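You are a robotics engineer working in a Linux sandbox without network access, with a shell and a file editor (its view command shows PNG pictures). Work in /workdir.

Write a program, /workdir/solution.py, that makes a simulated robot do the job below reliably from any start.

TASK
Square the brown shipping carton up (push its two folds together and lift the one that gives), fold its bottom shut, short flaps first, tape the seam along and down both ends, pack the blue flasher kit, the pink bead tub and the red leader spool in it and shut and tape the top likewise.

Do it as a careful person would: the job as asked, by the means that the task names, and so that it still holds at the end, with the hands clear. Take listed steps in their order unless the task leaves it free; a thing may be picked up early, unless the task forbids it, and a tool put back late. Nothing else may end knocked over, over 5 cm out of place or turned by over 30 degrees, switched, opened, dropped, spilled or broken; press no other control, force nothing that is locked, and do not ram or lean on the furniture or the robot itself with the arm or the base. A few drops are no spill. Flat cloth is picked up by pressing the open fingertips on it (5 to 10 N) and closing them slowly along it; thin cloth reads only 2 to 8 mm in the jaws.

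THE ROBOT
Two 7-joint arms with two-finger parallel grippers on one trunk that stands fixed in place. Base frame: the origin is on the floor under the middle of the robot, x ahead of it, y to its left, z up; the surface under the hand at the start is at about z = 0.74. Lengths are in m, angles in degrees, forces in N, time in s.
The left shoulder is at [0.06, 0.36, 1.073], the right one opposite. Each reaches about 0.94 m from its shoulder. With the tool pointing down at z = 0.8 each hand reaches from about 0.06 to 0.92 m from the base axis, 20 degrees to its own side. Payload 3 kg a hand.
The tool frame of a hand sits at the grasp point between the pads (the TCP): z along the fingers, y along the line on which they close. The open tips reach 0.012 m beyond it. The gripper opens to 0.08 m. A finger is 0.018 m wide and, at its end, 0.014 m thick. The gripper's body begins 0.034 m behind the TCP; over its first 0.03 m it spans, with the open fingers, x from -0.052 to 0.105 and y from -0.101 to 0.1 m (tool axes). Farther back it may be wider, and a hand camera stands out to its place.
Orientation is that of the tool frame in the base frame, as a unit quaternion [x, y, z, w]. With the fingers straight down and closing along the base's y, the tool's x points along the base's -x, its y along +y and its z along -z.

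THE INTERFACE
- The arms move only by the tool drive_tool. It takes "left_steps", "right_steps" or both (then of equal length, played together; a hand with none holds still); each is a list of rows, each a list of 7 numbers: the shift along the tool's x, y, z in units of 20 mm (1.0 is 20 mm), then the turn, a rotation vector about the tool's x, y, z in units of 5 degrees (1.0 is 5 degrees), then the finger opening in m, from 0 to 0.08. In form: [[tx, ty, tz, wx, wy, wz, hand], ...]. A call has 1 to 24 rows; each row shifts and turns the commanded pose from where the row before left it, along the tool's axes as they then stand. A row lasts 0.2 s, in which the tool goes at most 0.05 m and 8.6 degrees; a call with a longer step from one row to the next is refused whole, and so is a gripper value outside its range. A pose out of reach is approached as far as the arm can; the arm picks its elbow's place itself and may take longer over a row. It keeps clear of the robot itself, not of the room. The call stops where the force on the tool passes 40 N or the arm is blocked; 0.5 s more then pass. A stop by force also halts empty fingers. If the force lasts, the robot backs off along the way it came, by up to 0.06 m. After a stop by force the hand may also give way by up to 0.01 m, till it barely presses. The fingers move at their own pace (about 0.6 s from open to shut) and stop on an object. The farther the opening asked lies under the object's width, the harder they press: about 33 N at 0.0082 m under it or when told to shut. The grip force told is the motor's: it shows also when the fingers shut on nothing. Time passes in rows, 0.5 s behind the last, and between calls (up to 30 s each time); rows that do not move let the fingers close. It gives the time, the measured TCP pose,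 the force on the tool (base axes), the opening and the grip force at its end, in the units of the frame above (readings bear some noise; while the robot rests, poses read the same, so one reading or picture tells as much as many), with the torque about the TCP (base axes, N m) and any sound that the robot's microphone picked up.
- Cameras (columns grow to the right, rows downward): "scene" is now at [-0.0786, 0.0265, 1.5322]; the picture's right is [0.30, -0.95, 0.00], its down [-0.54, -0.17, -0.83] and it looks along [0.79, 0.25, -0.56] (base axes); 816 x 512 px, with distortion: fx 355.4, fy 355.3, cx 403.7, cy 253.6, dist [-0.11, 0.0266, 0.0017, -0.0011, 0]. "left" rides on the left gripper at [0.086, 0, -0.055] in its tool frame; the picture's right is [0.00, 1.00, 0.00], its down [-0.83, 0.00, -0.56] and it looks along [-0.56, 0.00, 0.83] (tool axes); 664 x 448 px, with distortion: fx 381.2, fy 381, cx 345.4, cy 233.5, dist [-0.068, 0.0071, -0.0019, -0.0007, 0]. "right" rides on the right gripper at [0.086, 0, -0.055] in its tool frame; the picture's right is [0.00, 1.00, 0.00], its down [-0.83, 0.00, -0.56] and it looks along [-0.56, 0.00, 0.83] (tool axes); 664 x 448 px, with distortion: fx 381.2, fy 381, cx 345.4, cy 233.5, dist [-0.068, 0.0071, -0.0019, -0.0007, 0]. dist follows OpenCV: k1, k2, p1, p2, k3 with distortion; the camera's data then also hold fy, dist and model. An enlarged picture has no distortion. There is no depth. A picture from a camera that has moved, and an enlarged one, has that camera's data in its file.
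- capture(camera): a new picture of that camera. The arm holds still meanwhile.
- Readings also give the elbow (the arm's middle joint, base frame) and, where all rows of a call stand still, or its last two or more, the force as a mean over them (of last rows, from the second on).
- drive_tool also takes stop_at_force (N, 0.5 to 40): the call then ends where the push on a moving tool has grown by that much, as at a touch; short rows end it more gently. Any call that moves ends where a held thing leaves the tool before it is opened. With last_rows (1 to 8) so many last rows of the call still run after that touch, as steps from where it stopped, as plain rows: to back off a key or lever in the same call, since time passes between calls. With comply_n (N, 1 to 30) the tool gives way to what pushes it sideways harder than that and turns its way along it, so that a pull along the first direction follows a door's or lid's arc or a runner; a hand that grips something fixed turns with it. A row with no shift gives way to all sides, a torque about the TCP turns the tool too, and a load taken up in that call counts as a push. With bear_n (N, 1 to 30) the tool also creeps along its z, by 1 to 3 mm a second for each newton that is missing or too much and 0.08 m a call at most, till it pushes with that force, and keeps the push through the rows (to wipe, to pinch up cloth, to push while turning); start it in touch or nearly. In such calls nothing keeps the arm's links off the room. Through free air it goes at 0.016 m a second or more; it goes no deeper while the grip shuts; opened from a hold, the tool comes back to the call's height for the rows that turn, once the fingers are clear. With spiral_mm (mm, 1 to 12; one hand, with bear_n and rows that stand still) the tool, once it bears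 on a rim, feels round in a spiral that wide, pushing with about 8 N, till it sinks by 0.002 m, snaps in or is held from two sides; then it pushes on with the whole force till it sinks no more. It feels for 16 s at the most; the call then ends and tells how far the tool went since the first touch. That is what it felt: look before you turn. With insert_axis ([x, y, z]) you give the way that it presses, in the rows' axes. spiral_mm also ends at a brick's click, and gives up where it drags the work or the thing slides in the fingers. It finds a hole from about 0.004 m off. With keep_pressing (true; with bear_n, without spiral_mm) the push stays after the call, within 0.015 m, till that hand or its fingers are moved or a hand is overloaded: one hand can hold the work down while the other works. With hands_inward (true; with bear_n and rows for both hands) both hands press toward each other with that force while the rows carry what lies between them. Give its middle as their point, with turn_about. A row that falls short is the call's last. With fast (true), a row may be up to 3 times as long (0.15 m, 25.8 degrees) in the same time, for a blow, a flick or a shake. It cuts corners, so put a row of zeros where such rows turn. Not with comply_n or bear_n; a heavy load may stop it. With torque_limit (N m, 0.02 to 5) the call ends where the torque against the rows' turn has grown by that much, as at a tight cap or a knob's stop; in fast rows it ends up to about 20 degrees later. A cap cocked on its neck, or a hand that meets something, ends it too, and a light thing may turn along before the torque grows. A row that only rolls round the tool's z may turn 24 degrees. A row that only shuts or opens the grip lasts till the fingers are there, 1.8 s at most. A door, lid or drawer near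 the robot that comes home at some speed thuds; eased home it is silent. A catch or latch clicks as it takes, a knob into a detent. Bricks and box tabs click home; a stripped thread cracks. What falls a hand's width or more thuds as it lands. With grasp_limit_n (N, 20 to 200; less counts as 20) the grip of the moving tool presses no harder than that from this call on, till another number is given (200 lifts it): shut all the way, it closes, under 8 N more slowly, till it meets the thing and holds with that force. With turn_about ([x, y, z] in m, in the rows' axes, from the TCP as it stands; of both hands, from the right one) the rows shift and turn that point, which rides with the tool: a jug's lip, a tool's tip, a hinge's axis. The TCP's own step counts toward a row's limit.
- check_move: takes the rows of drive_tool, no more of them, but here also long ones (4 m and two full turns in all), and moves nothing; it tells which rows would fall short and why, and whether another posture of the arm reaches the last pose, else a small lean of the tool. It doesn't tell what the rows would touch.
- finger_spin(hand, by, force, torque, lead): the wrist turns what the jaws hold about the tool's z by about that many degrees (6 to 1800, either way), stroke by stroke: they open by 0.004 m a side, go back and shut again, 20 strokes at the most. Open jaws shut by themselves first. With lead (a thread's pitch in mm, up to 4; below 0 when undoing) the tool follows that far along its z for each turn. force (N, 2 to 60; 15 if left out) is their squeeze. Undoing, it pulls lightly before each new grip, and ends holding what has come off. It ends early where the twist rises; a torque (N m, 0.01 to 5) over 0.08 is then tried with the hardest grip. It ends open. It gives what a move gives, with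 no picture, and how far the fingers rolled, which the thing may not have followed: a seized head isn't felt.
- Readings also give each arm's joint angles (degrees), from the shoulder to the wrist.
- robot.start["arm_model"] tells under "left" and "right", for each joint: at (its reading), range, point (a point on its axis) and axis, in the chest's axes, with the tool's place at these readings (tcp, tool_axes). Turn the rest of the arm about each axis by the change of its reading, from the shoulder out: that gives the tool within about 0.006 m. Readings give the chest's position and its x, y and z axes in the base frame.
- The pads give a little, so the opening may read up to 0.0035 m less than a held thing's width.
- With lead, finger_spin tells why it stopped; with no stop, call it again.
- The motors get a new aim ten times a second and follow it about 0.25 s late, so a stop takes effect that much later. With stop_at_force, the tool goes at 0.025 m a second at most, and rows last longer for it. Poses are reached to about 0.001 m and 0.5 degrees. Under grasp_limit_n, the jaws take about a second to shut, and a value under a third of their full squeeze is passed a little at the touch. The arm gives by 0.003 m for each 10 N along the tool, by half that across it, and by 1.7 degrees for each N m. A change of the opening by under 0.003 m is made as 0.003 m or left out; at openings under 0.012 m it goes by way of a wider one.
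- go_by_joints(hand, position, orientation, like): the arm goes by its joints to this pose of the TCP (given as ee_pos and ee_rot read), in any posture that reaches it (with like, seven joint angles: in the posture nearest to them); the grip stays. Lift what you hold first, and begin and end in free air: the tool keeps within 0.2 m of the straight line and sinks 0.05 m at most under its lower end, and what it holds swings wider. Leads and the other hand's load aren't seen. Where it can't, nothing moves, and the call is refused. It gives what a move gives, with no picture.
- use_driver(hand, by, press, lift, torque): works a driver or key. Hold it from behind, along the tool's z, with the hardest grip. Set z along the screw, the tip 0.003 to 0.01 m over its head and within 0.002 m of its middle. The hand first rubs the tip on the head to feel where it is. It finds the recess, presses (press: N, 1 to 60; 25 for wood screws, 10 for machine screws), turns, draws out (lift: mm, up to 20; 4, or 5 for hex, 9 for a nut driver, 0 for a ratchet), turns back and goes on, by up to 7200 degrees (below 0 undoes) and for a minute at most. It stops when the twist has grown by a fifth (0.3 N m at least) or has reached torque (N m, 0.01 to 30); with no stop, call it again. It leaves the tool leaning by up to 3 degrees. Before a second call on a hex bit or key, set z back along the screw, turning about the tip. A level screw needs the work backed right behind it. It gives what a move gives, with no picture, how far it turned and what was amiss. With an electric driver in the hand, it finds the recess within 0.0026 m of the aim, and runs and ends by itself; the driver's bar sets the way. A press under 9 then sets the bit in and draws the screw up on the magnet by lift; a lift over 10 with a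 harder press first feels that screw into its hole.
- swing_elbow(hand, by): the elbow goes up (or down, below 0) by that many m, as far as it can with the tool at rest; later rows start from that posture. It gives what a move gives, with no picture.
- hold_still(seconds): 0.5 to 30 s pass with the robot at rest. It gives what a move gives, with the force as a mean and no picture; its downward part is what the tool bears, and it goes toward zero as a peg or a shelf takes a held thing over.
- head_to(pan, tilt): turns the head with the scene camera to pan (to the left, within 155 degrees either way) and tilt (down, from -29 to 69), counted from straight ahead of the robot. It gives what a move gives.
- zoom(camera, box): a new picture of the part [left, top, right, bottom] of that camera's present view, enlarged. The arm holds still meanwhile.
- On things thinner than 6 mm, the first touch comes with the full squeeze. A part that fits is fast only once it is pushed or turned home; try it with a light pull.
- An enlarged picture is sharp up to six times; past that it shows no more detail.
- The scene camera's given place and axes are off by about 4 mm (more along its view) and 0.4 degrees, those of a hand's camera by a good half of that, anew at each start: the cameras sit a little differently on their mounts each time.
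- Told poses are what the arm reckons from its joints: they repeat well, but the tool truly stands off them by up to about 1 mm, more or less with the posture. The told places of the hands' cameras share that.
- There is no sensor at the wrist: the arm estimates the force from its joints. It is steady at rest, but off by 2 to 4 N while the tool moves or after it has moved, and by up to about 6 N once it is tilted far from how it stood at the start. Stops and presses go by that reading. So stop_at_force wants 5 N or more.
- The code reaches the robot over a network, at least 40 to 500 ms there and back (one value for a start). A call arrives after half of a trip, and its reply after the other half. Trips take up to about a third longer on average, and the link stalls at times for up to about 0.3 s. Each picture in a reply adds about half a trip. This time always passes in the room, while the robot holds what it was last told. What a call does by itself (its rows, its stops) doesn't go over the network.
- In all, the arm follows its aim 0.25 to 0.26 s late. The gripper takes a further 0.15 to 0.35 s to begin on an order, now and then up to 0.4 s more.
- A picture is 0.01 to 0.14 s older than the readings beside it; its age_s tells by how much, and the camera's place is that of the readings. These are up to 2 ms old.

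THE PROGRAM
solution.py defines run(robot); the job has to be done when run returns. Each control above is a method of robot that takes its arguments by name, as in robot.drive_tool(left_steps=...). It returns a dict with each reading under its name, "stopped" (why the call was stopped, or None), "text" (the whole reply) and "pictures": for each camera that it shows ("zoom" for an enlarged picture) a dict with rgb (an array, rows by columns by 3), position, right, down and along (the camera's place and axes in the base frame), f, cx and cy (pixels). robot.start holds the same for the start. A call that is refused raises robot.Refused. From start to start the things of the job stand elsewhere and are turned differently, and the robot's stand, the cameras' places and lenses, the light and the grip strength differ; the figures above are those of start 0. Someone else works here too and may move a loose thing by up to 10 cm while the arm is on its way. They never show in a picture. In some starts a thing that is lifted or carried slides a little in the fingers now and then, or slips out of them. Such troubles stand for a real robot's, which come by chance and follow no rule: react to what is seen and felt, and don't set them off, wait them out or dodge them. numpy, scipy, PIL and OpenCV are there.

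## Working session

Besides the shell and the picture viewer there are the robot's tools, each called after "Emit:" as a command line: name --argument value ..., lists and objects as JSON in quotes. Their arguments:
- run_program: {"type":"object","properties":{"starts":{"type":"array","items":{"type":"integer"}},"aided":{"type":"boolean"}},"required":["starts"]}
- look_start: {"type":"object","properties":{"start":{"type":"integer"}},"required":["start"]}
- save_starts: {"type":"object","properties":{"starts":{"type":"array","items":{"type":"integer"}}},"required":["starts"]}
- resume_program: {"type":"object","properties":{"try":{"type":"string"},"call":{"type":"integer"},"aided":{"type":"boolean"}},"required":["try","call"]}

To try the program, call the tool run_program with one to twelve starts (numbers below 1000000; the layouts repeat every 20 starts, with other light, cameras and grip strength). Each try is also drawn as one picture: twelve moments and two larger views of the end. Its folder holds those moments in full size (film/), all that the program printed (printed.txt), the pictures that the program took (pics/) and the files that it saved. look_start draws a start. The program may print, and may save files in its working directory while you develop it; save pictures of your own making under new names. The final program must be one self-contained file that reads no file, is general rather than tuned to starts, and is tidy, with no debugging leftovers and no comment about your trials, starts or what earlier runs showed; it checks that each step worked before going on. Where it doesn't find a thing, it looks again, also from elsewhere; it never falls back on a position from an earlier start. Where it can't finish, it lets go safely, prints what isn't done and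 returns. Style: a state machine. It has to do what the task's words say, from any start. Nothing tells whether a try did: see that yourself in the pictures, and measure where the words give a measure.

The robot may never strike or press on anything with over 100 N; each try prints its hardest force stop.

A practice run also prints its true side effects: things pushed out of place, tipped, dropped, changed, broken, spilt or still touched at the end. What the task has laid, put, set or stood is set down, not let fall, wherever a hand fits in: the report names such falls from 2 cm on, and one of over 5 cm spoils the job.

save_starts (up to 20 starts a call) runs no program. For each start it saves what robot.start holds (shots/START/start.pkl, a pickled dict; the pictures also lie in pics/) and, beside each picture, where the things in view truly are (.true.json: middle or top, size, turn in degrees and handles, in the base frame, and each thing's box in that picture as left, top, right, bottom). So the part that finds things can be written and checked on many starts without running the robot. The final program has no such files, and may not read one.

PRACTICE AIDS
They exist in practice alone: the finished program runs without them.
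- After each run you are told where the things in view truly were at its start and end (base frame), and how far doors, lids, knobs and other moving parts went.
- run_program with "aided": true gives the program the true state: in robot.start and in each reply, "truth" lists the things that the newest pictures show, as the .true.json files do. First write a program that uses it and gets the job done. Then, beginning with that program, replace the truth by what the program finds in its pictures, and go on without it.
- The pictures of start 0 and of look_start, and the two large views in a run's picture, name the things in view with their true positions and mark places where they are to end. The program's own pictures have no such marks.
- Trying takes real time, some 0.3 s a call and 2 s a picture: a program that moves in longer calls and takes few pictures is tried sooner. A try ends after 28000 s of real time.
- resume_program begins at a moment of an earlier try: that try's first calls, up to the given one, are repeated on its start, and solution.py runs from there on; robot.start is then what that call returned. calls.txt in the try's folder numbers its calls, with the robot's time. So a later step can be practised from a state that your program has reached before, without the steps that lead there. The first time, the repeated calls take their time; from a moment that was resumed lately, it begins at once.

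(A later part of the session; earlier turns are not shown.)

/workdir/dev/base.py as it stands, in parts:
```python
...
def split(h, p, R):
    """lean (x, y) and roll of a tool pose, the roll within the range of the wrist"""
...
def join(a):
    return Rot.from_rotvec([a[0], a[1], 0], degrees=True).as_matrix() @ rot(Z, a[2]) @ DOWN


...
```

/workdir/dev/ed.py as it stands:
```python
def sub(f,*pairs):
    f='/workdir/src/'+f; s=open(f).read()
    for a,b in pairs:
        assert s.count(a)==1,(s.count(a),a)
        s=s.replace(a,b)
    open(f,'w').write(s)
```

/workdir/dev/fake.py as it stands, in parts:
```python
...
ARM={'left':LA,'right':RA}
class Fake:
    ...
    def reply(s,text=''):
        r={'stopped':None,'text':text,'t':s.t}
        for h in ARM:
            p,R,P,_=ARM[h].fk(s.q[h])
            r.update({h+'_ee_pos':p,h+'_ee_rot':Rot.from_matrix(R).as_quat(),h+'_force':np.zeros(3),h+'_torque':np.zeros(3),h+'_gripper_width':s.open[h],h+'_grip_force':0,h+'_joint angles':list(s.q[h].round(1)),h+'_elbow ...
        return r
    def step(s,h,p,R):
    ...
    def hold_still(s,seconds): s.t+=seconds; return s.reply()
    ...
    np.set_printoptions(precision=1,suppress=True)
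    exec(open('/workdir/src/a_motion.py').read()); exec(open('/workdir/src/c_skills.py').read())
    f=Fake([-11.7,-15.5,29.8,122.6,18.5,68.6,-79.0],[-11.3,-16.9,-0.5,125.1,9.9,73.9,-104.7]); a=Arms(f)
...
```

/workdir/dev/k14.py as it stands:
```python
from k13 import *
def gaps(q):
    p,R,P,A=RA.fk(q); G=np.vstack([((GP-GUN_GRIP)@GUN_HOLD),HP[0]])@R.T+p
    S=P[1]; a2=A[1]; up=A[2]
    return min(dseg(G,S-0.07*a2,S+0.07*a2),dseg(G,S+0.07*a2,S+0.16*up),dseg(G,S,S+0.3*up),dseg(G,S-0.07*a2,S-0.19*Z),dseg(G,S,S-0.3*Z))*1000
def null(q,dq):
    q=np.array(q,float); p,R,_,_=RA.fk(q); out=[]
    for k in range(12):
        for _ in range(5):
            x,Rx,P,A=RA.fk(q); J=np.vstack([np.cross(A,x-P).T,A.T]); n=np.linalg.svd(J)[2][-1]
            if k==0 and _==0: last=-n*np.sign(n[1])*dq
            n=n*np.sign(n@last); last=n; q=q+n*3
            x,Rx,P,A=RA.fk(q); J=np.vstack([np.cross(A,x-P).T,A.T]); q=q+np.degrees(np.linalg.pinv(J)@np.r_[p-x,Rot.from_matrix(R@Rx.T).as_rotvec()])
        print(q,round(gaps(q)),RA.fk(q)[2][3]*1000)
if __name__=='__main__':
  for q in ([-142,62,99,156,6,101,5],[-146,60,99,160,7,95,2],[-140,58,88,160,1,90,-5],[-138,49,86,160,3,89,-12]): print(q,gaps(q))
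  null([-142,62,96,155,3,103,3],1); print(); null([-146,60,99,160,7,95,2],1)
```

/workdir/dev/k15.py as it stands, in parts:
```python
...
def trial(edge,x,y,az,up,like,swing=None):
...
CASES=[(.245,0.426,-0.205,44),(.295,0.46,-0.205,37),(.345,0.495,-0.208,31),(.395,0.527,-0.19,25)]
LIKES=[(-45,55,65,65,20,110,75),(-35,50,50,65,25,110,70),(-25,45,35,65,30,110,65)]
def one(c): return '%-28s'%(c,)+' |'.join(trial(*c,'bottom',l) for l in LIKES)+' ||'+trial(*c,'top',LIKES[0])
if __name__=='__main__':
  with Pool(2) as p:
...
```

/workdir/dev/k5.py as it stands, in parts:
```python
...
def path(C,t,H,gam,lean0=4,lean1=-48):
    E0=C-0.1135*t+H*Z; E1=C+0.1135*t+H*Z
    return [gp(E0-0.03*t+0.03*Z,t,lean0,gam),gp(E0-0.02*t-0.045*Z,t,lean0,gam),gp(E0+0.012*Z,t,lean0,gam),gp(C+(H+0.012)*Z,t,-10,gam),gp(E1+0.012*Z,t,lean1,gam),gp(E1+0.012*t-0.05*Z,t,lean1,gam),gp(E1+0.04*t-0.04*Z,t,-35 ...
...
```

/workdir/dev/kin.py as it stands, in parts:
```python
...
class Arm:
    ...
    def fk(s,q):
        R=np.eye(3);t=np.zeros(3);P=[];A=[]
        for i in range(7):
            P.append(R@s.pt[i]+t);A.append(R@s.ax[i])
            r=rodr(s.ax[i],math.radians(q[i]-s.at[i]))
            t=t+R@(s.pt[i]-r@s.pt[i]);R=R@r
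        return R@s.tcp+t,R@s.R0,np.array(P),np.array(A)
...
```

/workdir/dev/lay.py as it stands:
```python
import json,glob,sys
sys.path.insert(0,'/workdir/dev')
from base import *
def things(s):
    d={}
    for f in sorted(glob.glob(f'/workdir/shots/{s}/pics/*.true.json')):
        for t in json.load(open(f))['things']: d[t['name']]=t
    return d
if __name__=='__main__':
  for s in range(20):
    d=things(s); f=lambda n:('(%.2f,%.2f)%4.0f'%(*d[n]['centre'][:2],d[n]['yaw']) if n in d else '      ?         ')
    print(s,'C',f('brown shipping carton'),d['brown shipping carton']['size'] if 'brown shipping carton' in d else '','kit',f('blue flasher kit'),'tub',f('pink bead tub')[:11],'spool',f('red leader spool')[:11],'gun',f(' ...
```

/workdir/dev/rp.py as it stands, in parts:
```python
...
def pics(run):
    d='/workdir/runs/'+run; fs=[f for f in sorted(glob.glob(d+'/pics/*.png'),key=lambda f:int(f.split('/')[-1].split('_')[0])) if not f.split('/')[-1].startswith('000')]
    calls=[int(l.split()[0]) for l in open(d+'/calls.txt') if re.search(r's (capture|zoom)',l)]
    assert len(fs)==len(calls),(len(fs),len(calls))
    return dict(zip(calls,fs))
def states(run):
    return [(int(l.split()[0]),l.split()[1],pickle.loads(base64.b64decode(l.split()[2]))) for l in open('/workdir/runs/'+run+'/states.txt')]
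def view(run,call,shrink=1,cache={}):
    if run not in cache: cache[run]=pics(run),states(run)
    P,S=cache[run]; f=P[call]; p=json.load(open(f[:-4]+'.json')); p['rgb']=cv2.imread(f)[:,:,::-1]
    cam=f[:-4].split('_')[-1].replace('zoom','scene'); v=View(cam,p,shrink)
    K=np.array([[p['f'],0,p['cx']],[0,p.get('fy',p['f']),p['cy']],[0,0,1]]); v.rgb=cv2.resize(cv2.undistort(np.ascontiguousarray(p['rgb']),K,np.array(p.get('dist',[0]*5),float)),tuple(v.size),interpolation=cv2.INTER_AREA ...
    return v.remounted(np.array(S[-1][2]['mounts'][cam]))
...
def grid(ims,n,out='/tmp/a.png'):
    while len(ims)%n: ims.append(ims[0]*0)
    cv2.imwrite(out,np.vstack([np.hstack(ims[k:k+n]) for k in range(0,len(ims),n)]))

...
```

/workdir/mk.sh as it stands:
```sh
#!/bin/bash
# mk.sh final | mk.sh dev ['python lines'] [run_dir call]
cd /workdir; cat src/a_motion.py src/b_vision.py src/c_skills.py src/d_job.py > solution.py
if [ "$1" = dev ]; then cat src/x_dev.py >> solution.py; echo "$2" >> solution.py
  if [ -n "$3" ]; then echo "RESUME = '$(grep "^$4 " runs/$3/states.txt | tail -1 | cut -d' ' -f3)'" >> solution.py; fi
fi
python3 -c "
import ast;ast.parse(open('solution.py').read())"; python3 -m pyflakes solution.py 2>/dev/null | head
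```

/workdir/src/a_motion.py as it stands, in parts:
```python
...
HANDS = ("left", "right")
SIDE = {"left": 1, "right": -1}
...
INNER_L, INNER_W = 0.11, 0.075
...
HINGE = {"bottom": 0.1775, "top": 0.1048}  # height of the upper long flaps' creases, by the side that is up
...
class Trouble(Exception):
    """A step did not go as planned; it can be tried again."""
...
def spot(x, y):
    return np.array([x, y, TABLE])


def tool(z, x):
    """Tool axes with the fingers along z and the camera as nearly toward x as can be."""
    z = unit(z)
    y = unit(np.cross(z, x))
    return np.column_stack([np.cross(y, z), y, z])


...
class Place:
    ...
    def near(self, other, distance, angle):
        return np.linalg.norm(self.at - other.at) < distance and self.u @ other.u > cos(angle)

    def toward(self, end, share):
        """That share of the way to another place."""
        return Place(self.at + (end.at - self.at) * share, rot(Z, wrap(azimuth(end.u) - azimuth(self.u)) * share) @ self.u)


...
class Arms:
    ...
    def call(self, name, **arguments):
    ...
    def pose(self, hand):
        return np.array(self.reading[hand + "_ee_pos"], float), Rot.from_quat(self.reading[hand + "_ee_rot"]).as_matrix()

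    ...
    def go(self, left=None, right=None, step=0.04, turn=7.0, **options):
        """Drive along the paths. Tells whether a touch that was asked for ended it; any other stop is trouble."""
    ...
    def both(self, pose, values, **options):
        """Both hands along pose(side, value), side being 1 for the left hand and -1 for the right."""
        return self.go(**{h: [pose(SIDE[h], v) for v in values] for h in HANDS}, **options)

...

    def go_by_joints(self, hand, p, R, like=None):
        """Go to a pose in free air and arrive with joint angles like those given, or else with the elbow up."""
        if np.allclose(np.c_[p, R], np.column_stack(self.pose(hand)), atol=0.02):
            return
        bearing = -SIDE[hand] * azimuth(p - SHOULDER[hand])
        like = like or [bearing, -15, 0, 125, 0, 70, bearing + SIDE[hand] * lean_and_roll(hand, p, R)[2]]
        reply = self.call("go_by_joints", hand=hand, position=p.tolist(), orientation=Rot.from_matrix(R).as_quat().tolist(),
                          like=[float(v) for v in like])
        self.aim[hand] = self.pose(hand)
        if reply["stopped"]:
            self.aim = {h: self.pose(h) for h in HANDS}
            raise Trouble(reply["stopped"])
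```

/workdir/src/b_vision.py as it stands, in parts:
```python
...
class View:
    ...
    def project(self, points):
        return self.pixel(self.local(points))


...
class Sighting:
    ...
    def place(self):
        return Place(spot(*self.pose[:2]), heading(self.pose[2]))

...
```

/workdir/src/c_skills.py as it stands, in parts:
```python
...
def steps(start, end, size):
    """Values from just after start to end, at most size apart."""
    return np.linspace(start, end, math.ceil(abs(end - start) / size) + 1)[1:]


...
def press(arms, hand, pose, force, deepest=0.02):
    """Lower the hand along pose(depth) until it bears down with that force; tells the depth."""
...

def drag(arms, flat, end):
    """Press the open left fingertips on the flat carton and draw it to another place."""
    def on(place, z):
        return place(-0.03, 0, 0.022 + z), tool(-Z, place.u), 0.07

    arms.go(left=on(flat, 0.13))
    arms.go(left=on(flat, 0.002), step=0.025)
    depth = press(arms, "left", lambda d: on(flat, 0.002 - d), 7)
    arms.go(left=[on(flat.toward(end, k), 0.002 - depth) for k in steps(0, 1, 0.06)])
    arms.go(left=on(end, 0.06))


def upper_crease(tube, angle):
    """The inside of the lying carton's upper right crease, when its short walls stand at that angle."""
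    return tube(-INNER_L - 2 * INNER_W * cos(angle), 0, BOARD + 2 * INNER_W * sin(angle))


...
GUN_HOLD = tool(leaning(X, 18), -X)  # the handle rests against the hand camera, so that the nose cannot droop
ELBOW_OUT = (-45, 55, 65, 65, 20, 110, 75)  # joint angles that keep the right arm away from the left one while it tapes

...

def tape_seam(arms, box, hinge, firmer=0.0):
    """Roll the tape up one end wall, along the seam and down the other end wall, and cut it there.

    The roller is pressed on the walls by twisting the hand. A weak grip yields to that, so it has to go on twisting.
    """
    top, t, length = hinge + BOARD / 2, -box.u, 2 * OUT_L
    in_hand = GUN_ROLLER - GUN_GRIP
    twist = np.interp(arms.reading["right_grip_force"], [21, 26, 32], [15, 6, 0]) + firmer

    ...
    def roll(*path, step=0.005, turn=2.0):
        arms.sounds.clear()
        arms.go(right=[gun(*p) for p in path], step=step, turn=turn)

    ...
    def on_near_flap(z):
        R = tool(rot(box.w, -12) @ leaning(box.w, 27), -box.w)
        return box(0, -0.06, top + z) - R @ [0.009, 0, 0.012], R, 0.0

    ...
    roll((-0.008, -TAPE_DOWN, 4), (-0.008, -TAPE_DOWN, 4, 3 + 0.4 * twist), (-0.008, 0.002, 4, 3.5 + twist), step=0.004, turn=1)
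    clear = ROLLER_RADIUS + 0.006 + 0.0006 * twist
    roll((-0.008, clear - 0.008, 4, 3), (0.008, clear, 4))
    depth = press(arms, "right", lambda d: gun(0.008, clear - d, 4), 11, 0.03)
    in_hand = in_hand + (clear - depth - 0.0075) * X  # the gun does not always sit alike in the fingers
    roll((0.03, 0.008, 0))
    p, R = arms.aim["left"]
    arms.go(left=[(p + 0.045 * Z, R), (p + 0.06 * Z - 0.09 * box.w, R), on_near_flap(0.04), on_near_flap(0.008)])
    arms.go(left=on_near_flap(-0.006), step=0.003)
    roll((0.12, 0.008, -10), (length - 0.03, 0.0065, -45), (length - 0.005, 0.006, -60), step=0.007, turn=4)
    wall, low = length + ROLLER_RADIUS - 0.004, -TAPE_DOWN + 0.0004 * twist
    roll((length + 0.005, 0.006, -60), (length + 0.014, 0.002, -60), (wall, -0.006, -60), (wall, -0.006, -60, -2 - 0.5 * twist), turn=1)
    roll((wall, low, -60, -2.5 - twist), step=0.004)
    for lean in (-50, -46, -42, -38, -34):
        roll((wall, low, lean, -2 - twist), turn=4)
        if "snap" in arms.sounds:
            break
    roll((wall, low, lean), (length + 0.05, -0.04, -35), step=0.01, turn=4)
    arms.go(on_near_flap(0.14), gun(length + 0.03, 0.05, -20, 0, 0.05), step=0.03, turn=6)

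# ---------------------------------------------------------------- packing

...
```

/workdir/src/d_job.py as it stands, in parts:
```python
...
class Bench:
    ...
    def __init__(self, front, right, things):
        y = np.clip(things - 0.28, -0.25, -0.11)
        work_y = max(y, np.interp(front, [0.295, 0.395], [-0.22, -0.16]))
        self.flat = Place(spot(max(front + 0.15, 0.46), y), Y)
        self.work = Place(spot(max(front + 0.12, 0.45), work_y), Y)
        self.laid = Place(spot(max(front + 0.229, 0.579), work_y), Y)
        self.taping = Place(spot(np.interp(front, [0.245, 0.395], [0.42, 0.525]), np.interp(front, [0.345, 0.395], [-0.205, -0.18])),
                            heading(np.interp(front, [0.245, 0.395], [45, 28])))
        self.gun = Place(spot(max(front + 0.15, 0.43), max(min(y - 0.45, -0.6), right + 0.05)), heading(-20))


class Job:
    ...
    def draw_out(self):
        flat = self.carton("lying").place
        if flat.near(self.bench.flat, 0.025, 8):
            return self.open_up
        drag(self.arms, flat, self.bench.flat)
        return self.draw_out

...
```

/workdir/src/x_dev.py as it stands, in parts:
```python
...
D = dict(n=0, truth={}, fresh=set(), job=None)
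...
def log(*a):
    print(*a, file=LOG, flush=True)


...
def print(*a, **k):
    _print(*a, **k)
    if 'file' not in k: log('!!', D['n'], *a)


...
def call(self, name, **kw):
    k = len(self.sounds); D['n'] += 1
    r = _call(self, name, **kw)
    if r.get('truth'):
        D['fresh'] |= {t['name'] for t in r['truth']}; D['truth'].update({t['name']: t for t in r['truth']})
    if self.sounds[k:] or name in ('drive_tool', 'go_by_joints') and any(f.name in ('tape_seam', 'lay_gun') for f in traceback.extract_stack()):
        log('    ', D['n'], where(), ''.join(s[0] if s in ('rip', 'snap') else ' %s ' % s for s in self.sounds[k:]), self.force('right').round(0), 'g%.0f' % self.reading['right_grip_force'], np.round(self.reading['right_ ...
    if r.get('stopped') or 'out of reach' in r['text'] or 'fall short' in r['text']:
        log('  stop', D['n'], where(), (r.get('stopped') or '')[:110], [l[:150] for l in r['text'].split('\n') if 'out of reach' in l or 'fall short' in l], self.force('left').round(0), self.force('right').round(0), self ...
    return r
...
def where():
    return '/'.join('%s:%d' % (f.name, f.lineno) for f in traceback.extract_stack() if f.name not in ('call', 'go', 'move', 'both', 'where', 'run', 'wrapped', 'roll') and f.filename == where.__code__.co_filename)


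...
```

```bash
cd /workdir/dev && cat >> fake.py <<'E'
def _swing(s,hand,by):
    A=ARM[hand]; q=s.q[hand]; z0=A.fk(q)[2][3][2]
    for k in range(200):
        x,Rx,P,ax=A.fk(q); J=np.vstack([np.cross(ax,x-P).T,ax.T]); n=np.linalg.svd(J)[2][-1]
        dz=A.fk(q+n)[2][3][2]-P[3][2]; n=n*np.sign(dz*by)
        s.q[hand]=q+2*n; s.step(hand,*s.aim[hand]); z=A.fk(s.q[hand])[2][3][2]
        if (z-P[3][2])*np.sign(by)<2e-5 or abs(z-z0)>abs(by): break
        q=s.q[hand]
        if k%3==0: s.trace.append({h:(s.q[h].copy(),s.open[h]) for h in ARM})
    s.swung=(z0,z,s.q[hand].copy()); return s.reply()
Fake.swing_elbow=_swing
E
cat > k16.py <<'E'
import k15, scr, re
from k15 import *
SRC=open('/workdir/src/c_skills.py').read(); SRC=SRC[SRC.index('def tape_seam'):SRC.index('# ---------------------------------------------------------------- packing')]
OLD="    roll((0.12, 0.008, -10), (length - 0.03"
def variant(along,by):
    if along is None: s=SRC
    else: s=SRC.replace(OLD,"    %s\n    arms.call('swing_elbow',hand='right',by=%s); arms.sw=arms.robot.swung; global SW; SW=arms.sw\n"%('roll((%s,0.008,%s))'%(along,-10*(along-0.03)/0.09) if along>0.03 else '',by)+OLD)
    exec(s,scr.__dict__); k15.tape_seam=scr.tape_seam
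def one(c):
    o='%-32s'%(c,)
    for along in (0.03,0.07,0.119):
        variant(along,0.2); o+=trial(*c,LIKES[0])+' %s|'%(scr.SW[2][:3],)
    return o
if __name__=='__main__':
  with Pool(2) as p: print('\n'.join(p.map(one,[(*c,up) for c in CASES for up in HINGE])))
E
python3 k16.py
```

```text
(0.245, 0.426, -0.205, 44, 'bottom')  aa 59 lf  70 lim 20(j4) L 20 self 114 [-3. 14. 11.]|  aa 59 lf  70 lim 20(j4) L 20 self 124 [-21.   7.  25.]|  aa 59 lf  70 lim  8(j1) L 20 self  60 [-137.    3.  135.]|
(0.245, 0.426, -0.205, 44, 'top')  aa 67 lf  60 lim 20(j4) L 18 self 110 [ 4. 19.  4.]|  aa 67 lf  60 lim 20(j4) L 18 self 121 [-10.  12.  15.]|  aa 67 lf  60 lim 20(j4) L 18 self 104 [-50.   6.  49.]|
(0.295, 0.46, -0.205, 37, 'bottom')  aa 66 lf 104 lim 16(j4) L 30 self 105 [-2. 17.  7.]|  aa 66 lf 104 lim 16(j4) L 30 self 107 [-10.   9.  11.]|  aa 66 lf 104 lim 11(j1) L 30 self  56 [-107.    2.  104.]|
(0.295, 0.46, -0.205, 37, 'top')  aa 66 lf  65 lim 16(j4) L 30 self 105 [ 1. 22.  4.]|  aa 66 lf  65 lim 16(j4) L 30 self 106 [-6. 15.  8.]|  aa 66 lf  65 lim 16(j4) L 30 self 104 [-36.   7.  34.]|
(0.345, 0.495, -0.208, 31, 'bottom')  aa 70 lf  98 lim 14(j4) L 39 self 107 [-1. 21.  4.]|  aa 70 lf  98 lim 14(j4) L 39 self 106 [-9. 12. 10.]|  aa 70 lf  98 lim 15(j4) L 39 self  66 [-60.   4.  56.]|
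(0.345, 0.495, -0.208, 31, 'top')  aa 71 lf  65 lim 14(j4) L 38 self 106 [-0. 26.  3.]|  aa 71 lf  65 lim 14(j4) L 38 self 106 [-6. 18.  7.]|  aa 71 lf  65 lim 14(j4) L 38 self 106 [-19.   8.  15.]|
(0.395, 0.527, -0.19, 25, 'bottom')  aa 71 lf 100 lim  8(j4) L 44 self 106 [-0. 24.  3.]|  aa 71 lf 100 lim  8(j4) L 44 self 103 [-5. 14.  6.]|  aa 71 lf 100 lim 10(j4) L 44 self  63 [-49.   5.  47.]|
(0.395, 0.527, -0.19, 25, 'top')  aa 71 lf 100 lim  8(j4) L 44 self 117 [ 0. 29.  3.]|  aa 71 lf 100 lim  8(j4) L 44 self 115 [-3. 20.  4.]|  aa 71 lf 100 lim  9(j4) L 44 self 105 [-14.  10.  12.]|
```

```bash
cd /workdir && cat > solution.py <<'E'
def run(robot):
    for by in (None, 0.2, 0.2):
        r = robot.swing_elbow(hand="right", by=by) if by else robot.hold_still(seconds=0.5)
        print("\n".join(l for l in r["text"].split("\n") if not l.startswith(("left", "chest", "head"))), r["stopped"])
E
```

```text
(no output)
```

Emit:
resume_program --try "076_start9" --call 152

```text
start 9: the program ran to its end; ended at 348 s after 3 calls; force stops 0; side effects: shirt basket was pushed out of place; order box front bottom is still touched; tape gun is still touched; picture: runs/078_start9/film.png
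truly, at the start (base frame, m): brown shipping carton middle [0.438, -0.003, 0.742], turned -94.0 degrees; blue flasher kit middle [0.59, 0.212, 0.755], turned -160.0 degrees; brown shipping carton inside top [0.393, 0.0, 0.818], turned -94.0 degrees; pink bead tub middle [0.455, 0.214, 0.757], turned -91.0 degrees; red leader spool middle [0.362, 0.245, 0.756], turned -86.0 degrees; brown shipping carton back top flap middle [0.517, -0.158, 0.751], turned to 0.0 degrees (shut 90.0, open 0.0); brown shipping carton back wall middle [0.429, -0.152, 0.751], turned to 178.0 degrees (shut 90.0, open 0.0); red tape gun middle [0.48, -0.342, 0.769], turned 13.0 degrees; carton leaflet middle [0.814, -0.107, 0.873], turned -105.0 degrees; brown shipping carton front top flap middle [0.527, -0.008, 0.742], turned to 0.0 degrees (shut 90.0, open 0.0); brown shipping carton left top flap middle [0.525, 0.027, 0.748], turned to 0.0 degrees (shut 90.0, open 0.0); brown shipping carton back bottom flap middle [0.34, -0.147, 0.751], turned to 0.0 degrees (shut 90.0, open 0.0); brown shipping carton left wall middle [0.44, 0.033, 0.748], turned to 2.0 degrees (shut 90.0, open 0.0); brown shipping carton front bottom flap middle [0.349, 0.003, 0.742], turned to 0.0 degrees (shut 90.0, open 0.0); brown shipping carton left bottom flap middle [0.355, 0.038, 0.748], turned to 0.0 degrees (shut 90.0, open 0.0)
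truly, at the end (base frame, m): brown shipping carton middle [0.379, -0.148, 0.866], turned -136.0 degrees; blue flasher kit middle [0.59, 0.212, 0.755], turned -160.0 degrees; pink bead tub middle [0.455, 0.214, 0.757], turned -91.0 degrees; red leader spool middle [0.362, 0.245, 0.756], turned -86.0 degrees; brown shipping carton front bottom flap middle [0.405, -0.176, 0.917], turned to 90.3 degrees (shut 90.0, open 0.0); red tape gun middle [0.526, -0.112, 1.071], turned -135.0 degrees; brown shipping carton left bottom flap middle [0.485, -0.153, 0.913], turned to 90.0 degrees (shut 90.0, open 0.0); brown shipping carton right bottom flap middle [0.378, -0.255, 0.913], turned to 90.0 degrees (shut 90.0, open 0.0); brown shipping carton back bottom flap middle [0.458, -0.232, 0.917], turned to 90.3 degrees (shut 90.0, open 0.0); brown shipping carton left wall middle [0.513, -0.127, 0.866], turned to 90.0 degrees (shut 90.0, open 0.0); brown shipping carton right wall middle [0.351, -0.281, 0.866], turned to 90.0 degrees (shut 90.0, open 0.0); brown shipping carton back wall middle [0.485, -0.26, 0.866], turned to 90.0 degrees (shut 90.0, open 0.0); brown shipping carton front top flap middle [0.379, -0.148, 0.778], turned to 0.3 degrees (shut 90.0, open 0.0); brown shipping carton left top flap middle [0.513, -0.127, 0.782], turned to -0.0 degrees (shut 90.0, open 0.0); brown shipping carton right top flap middle [0.351, -0.281, 0.782], turned to 0.0 degrees (shut 90.0, open 0.0); brown shipping carton back top flap middle [0.484, -0.259, 0.778], turned to 2.1 degrees (shut 90.0, open 0.0)
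truly, parts that move: brown shipping carton back top flap turns from 90 (shut) to 0 (open) degrees: 0 at the start, 0 to 2.5 on the way, 2.1 at the end; brown shipping carton back wall turns from 90 (shut) to 0 (open) degrees: 178 at the start, 45 to 178 on the way, 90 at the end; brown shipping carton front top flap turns from 90 (shut) to 0 (open) degrees: 0 at the start, -0.7 to 1.8 on the way, 0.3 at the end; brown shipping carton left top flap turns from 90 (shut) to 0 (open) degrees: 0 at the start, 0 to 0 on the way, -0 at the end; brown shipping carton back bottom flap turns from 90 (shut) to 0 (open) degrees: 0 at the start, 0 to 90.3 on the way, 90.3 at the end; brown shipping carton left wall turns from 90 (shut) to 0 (open) degrees: 2 at the start, 2 to 135 on the way, 90 at the end; brown shipping carton front bottom flap turns from 90 (shut) to 0 (open) degrees: 0 at the start, 0 to 90.3 on the way, 90.3 at the end; brown shipping carton left bottom flap turns from 90 (shut) to 0 (open) degrees: 0 at the start, 0 to 111.3 on the way, 90 at the end
t: 344.5
right_ee_pos: [0.5135, -0.1236, 1.1147]
right_ee_rot: [0.32, 0.742, 0.229, -0.542]
right_force: [-1.7, 0.7, 4.9]
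right_mean force: [-1.73, 0.59, 4.97]
right_torque: [-0.76, 0.29, -0.17]
right_gripper_width: 0.022
right_grip_force: 29.1
right_joint angles: [-54.1, 35.9, 73.5, 108.4, 31.5, 91.3, 64.2]
right_elbow: [0.2439, -0.479, 1.315] None
t: 346.1
right_ee_pos: [0.5134, -0.1231, 1.1145]
right_ee_rot: [0.32, 0.74, 0.229, -0.545]
right_force: [-2.6, 1.3, 5.4]
right_torque: [-0.47, 0.38, -0.26]
right_gripper_width: 0.022
right_grip_force: 29.2
right_joint angles: [-36.7, 21.2, 49.5, 106.8, 44.2, 100.5, 54.7]
right_elbow: [0.2289, -0.4081, 1.3479]
right hand out of reach, approached as far as the arm can: row 1 None
t: 347.5
right_ee_pos: [0.5133, -0.1232, 1.1145]
right_ee_rot: [0.32, 0.741, 0.228, -0.544]
right_force: [-2.6, -0.6, 4.9]
right_torque: [-0.54, 0.36, -0.31]
right_gripper_width: 0.022
right_grip_force: 29.6
right_joint angles: [-24.7, 17.7, 35.3, 106.2, 47.8, 103.9, 52.0]
right_elbow: [0.2259, -0.3842, 1.353]
right hand out of reach, approached as far as the arm can: row 1 None
```

```bash
cd /workdir/dev && cat > k17.py <<'E'
from k16 import *
def one(c):
    o='%-32s'%(c,)
    for by in (0.032,0.037):
        variant(0.03,by); o+=trial(*c,LIKES[0])+' %s|'%(scr.SW[2][:3],)
    return o
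if __name__=='__main__':
  with Pool(2) as p: print('\n'.join(p.map(one,[(*c,'bottom') for c in CASES])))
E
python3 k17.py; cat > bk.py <<'E'
from rp import *
import os
out=[]
for run in sorted(os.listdir('/workdir/runs')):
    if run[:3] in ('076','075','074') and os.path.exists('/workdir/runs/%s/states.txt'%run):
        try: vs=[view(run,c) for c in (2,)]
        except Exception as e: print(run,e); continue
        v=vs[0]; G=np.stack(np.meshgrid(np.arange(0.95,0.2,-0.002),np.arange(-0.2,-0.9,-0.002),TABLE,indexing='ij'),-1)[:,:,0]
        im=cv2.remap(v.rgb[:,:,::-1],v.project(G).astype(np.float32),None,cv2.INTER_LINEAR); s=int(run.split('start')[1])
        e=[.395,.295,.345,.395,.345,.345,.345,.395,.245,.245,.345,.245,.295,.245,.295,.295,.295,.245,.395,.245][s]
        for d,c in ((0.3,(0,0,255)),(0.35,(255,0,0))): r=int((0.95-e-d)/0.002); cv2.line(im,(0,r),(350,r),c,1)
        for y in (-0.4,-0.5,-0.6,-0.7): cv2.line(im,(int((-0.2-y)/0.002),365),(int((-0.2-y)/0.002),375),(0,255,255),1)
        cv2.putText(im,run,(5,15),0,0.5,(0,255,255)); out.append((s,im))
out=list(dict(out).values()); grid(out[:12],4)
E
python3 bk.py
```

```text
(0.245, 0.426, -0.205, 44, 'bottom')  aa 59 lf  70 lim 20(j4) L 20 self  92 [-48.  26.  64.]|  aa 59 lf  70 lim 20(j4) L 20 self  96 [-45.  24.  60.]|
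(0.295, 0.46, -0.205, 37, 'bottom')  aa 66 lf 104 lim 17(j4) L 30 self  75 [-46.  29.  60.]|  aa 66 lf 104 lim 17(j4) L 30 self  80 [-43.  27.  56.]|
(0.345, 0.495, -0.208, 31, 'bottom')  aa 70 lf  98 lim 15(j4) L 39 self  62 [-43.  32.  56.]|  aa 70 lf  98 lim 15(j4) L 39 self  68 [-40.  30.  52.]|
(0.395, 0.527, -0.19, 25, 'bottom')  aa 71 lf 100 lim 10(j4) L 44 self  56 [-39.  34.  54.]|  aa 71 lf 100 lim 10(j4) L 44 self  59 [-37.  32.  50.]|
```

View /tmp/a.png

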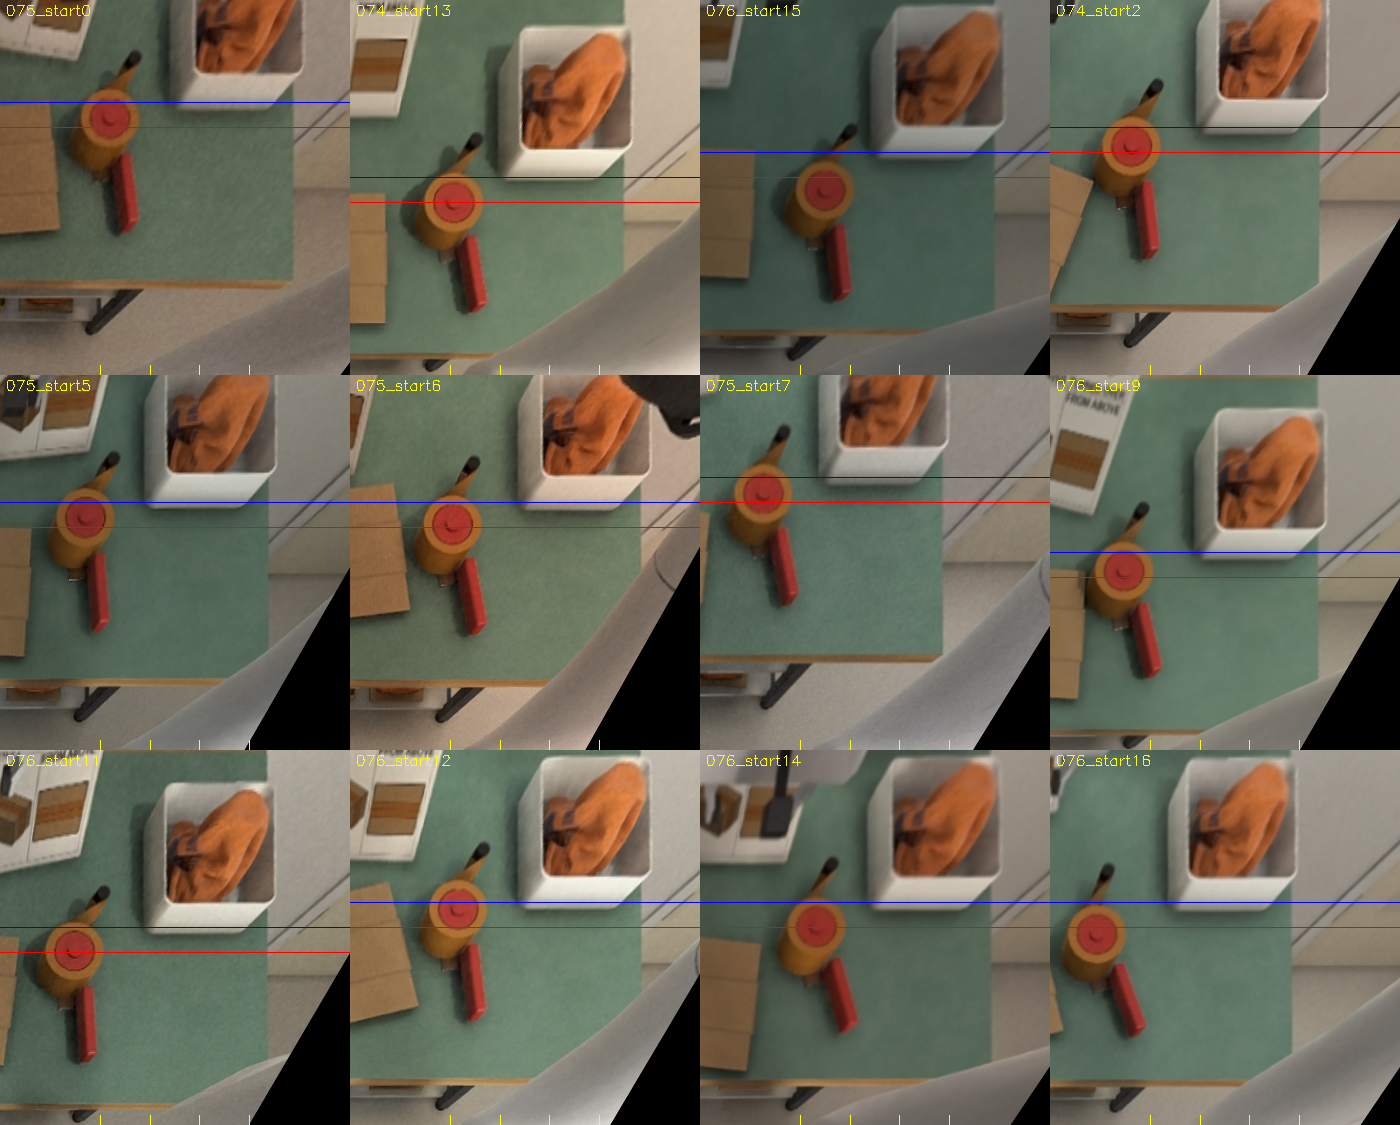

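```bash
cd /workdir && awk '/-- draw_out/{f=1} /-- square/{f=0} f' runs/076_start12/log.txt | cut -c1-330; sed -n 28,64p runs/076_start12/calls.txt | tr '\n' ';'
```

```text
-- draw_out bottom call 23 t 37
  seen 29 lying [492 -53 103   2] 0.99 0s
  true kit[0.632, 0.138, 0.755] y-178 t0 C[0.47, -0.156, 0.742] y-79 t0 tub[0.503, 0.194, 0.757] y-90 t0 spool[0.404, 0.161, 0.756] y-105 t0 gun[0.439, -0.619, 0.769] y-20 t0
-- draw_out bottom call 36 t 58
  seen 41 lying [ 471 -154  100    2] 0.99 0s
  stop 43 draw_out:1189/drag:707 stopped in row 6 (left hand): the force on the tool passed its limit at 40 N (the readings are from after the  [] [-1. -0.  2.] [1. 0. 0.] [ 0.478 -0.183  0.765] [ 0.45  -0.458  1.15 ]
!! 43 draw_out: stopped in row 6 (left hand): the force on the tool passed its limit at 40 N (the readings are from after the stop); the commanded pose is now the measured one
  true kit[0.632, 0.138, 0.755] y-178 t0 C[0.47, -0.156, 0.742] y-79 t0 tub[0.503, 0.194, 0.757] y-90 t0 spool[0.404, 0.161, 0.756] y-105 t0 gun[0.439, -0.619, 0.769] y-20 t0
-- draw_out bottom call 46 t 73
  seen 51 lying [ 471 -154  100   -6] 0.99 0s
  true kit[0.632, 0.138, 0.755] y-178 t0 C[0.462, -0.169, 0.742] y-81 t0 tub[0.503, 0.194, 0.757] y-90 t0 spool[0.404, 0.161, 0.756] y-105 t0 gun[0.439, -0.619, 0.769] y-20 t0
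-- draw_out bottom call 57 t 90
  seen 62 lying [ 463 -167   99    2] 0.99 0s
  true kit[0.632, 0.138, 0.755] y-178 t0 C[0.46, -0.172, 0.742] y-83 t0 tub[0.503, 0.194, 0.757] y-90 t0 spool[0.404, 0.161, 0.756] y-105 t0 gun[0.439, -0.619, 0.769] y-20 t0
-- draw_out bottom call 69 t 108
  seen 74 lying [ 461 -170   97    2] 0.99 0s
  true kit[0.632, 0.138, 0.755] y-178 t0 C[0.46, -0.172, 0.742] y-83 t0 tub[0.503, 0.194, 0.757] y-90 t0 spool[0.404, 0.161, 0.756] y-105 t0 gun[0.439, -0.619, 0.769] y-20 t0
-- open_up bottom call 74 t 112
  seen 74 lying [ 461 -170   97    2] 0.99 0s
  true kit[0.632, 0.138, 0.755] y-178 t0 C[0.459, -0.171, 0.742] y-83 t0 lw=90 tub[0.503, 0.194, 0.757] y-90 t0 spool[0.404, 0.161, 0.756] y-105 t0
-- open_up bottom call 88 t 152
  seen 94 lying [ 460 -170   97   90] 0.97 0s
  true kit[0.632, 0.138, 0.755] y-178 t0 C[0.459, -0.171, 0.742] y-83 t0 lw=90 tub[0.503, 0.194, 0.757] y-90 t0 spool[0.404, 0.161, 0.756] y-105 t0 gun[0.439, -0.619, 0.769] y-20 t0
28 45.0 s capture;29 45.2 s zoom;30 48.4 s drive_tool;31 50.3 s drive_tool;32 51.1 s drive_tool;33 52.0 s drive_tool;34 52.9 s drive_tool;35 57.0 s drive_tool;36 58.0 s drive_tool;37 59.9 s drive_tool;38 62.1 s go_by_joints;39 62.3 s capture;40 62.5 s capture;41 62.8 s zoom;42 66.5 s drive_tool;43 68.7 s drive_tool;44 69.7 s drive_tool;45 71.0 s drive_tool;46 73.1 s drive_tool;47 75.4 s go_by_joints;48 76.4 s go_by_joints;49 76.6 s capture;50 76.8 s capture;51 77.1 s zoom;52 80.7 s drive_tool;53 82.6 s drive_tool;54 83.5 s drive_tool;55 84.3 s drive_tool;56 88.4 s drive_tool;57 89.5 s drive_tool;58 91.4 s drive_tool;59 93.7 s go_by_joints;60 93.9 s capture;61 94.2 s capture;62 94.4 s zoom;63 97.8 s drive_tool;64 99.7 s drive_tool;
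```

```bash
cd /workdir && python3 dev/lay.py | cut -c1-22 | tr '\n' ';'; echo; for r in runs/07[456]*; do echo -n "${r##*/}: "; awk '/-- draw_out/{f=1} /-- open_up/{f=0} f&&$1=="seen"' $r/log.txt | sed 's/.*\[/[/; s/ *[-0-9]*\].*/]/' | tr -s ' ' | tr '\n' ' '; echo; done
```

```text
0 C (0.59,-0.05) -85 [;1 C       ?           ;2 C (0.55,0.00)-111 [0;3 C (0.59,0.00) -96 [0;4 C (0.56,-0.05) -78 [;5 C (0.52,0.00) -93 [0;6 C (0.56,-0.05) -83 [;7 C (0.57,0.05) -97 [0;8 C (0.42,0.05) -95 [0;9 C (0.44,-0.00) -94 [;10 C (0.50,0.08) -86 [;11 C (0.47,0.03) -97 [;12 C (0.49,-0.05) -77 ;13 C (0.42,-0.01) -90 ;14 C (0.46,-0.05) -97 ;15 C       ?          ;16 C (0.45,0.06) -76 [;17 C (0.40,0.06) -85 [;18 C (0.57,-0.06) -93 ;19 C (0.42,0.05) -81 [;
074_start0: 
074_start13: 
074_start15: 
074_start2: 
075_start0: [586 -47 95] [ 553 -175 90] 
075_start15: [524 -43 87] [ 481 -160 90] [ 468 -181 90] 
075_start5: [520 5 86] [ 502 -124 89] 
075_start6: [564 -45 97] [ 502 -177 95] 
075_start7: [565 53 83] [ 546 -104 85] 
075_start9: 
076_start11: [469 34 83] [465 -99 84] 
076_start12: [492 -53 103] [ 471 -154 100] [ 471 -154 100] [ 463 -167 99] [ 461 -170 97] 
076_start14: [455 -49 83] [ 459 -178 86] 
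076_start15: [524 -43 87] [ 478 -173 90] 
076_start16: [443 55 104] [458 -99 98] [ 458 -105 97] 
076_start9: [437 -4 86] [ 452 -101 86] 
```

```bash
cd /workdir && cat dev/ed.py && python3 - <<'E'
import sys; sys.path.insert(0,'dev')
from ed import sub
s=open('src/c_skills.py').read()
old=s[s.index('def drag('):s.index('def upper_crease')]
sub('c_skills.py',(old,'''def drag(arms, flat, end):
    """Press the open fingertips of both hands on the flat carton and draw it to another place."""
    def on(side, z, place=flat):
        return place(0.115 * side - INNER_W, 0, 0.024 + z), tool(-Z, side * place.u), 0.07

    arms.both(on, [0.13])
    arms.both(on, [0.012], step=0.025)
    arms.both(on, [0], step=0.003)
    depth = {side: press(arms, hand, lambda d: on(side, -d), 6) for hand, side in SIDE.items()}
    arms.both(lambda s, k: on(s, -depth[s], flat.toward(end, k)), steps(0, 1, 0.06))
    arms.both(partial(on, place=end), [0.06])


'''),
("    arms.go(left=on_near_flap(-0.006), step=0.003)\n","    arms.go(left=on_near_flap(-0.006), step=0.003)\n    arms.raise_elbow(\"right\")  # this turns the shoulder's housing out of the handle's way\n"),
("# joint angles that keep the right arm away from the left one while it tapes","# joint angles that keep the right arm away from the left one as it begins to tape"))
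sub('a_motion.py',('''    def go_by_joints(self''','''    def raise_elbow(self, hand):
        """Swing the elbow as high as it goes, with the hand at rest."""
        for _ in range(10):
            before = self.reading[hand + "_elbow"]
            if reason := self.call("swing_elbow", hand=hand, by=0.2)["stopped"]:
                self.aim = {h: self.pose(h) for h in HANDS}
                raise Trouble(reason)
            if math.dist(before, self.reading[hand + "_elbow"]) < 0.004:
                break

    def go_by_joints(self'''))
sub('d_job.py',("spot(max(front + 0.15, 0.43), max(min(y - 0.45, -0.6), right + 0.05))","spot(max(front + 0.15, 0.4), max(min(y - 0.45, -0.61), right + 0.05))"),
("if flat.near(self.bench.flat, 0.025, 8):","if flat.near(self.bench.flat, 0.025, 8 if self.retries < 4 else 12):"))
sub('x_dev.py',("name in ('drive_tool', 'go_by_joints') and","name in ('drive_tool', 'go_by_joints', 'swing_elbow') and"),
("    if r.get('stopped') or","""    if name in ('drive_tool', 'go_by_joints', 'swing_elbow', 'hold_still'):
        for l in r['text'].split('\\n'):
            if l.strip() and not re.match(r'(t|left_.*|right_.*|chest .*|head pan, tilt|heard): ', l) and 'out of reach' not in l and not l.startswith(('stopped', 'truth', 'truly')): log('!!', D['n'], where(), 'SAID', l[:200])
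    if name != 'swing_elbow' and 'out of reach' in r['text'] or r.get('stopped') or"""),
(" 'out of reach' in r['text'] or 'fall short' in r['text']:"," 'fall short' in r['text']:"))
E
grep -n "stopped" src/x_dev.py | cut -c1-170; ./mk.sh dev 'STOP_AT=("lay_down","bottom")'
```

```text
def sub(f,*pairs):
    f='/workdir/src/'+f; s=open(f).read()
    for a,b in pairs:
        assert s.count(a)==1,(s.count(a),a)
        s=s.replace(a,b)
    open(f,'w').write(s)
43:            if l.strip() and not re.match(r'(t|left_.*|right_.*|chest .*|head pan, tilt|heard): ', l) and 'out of reach' not in l and not l.startswith(('stopped', 'tru
44:    if name != 'swing_elbow' and 'out of reach' in r['text'] or r.get('stopped') or 'fall short' in r['text']:
45:        log('  stop', D['n'], where(), (r.get('stopped') or '')[:110], [l[:150] for l in r['text'].split('\n') if 'out of reach' in l or 'fall short' in l], self.force
```

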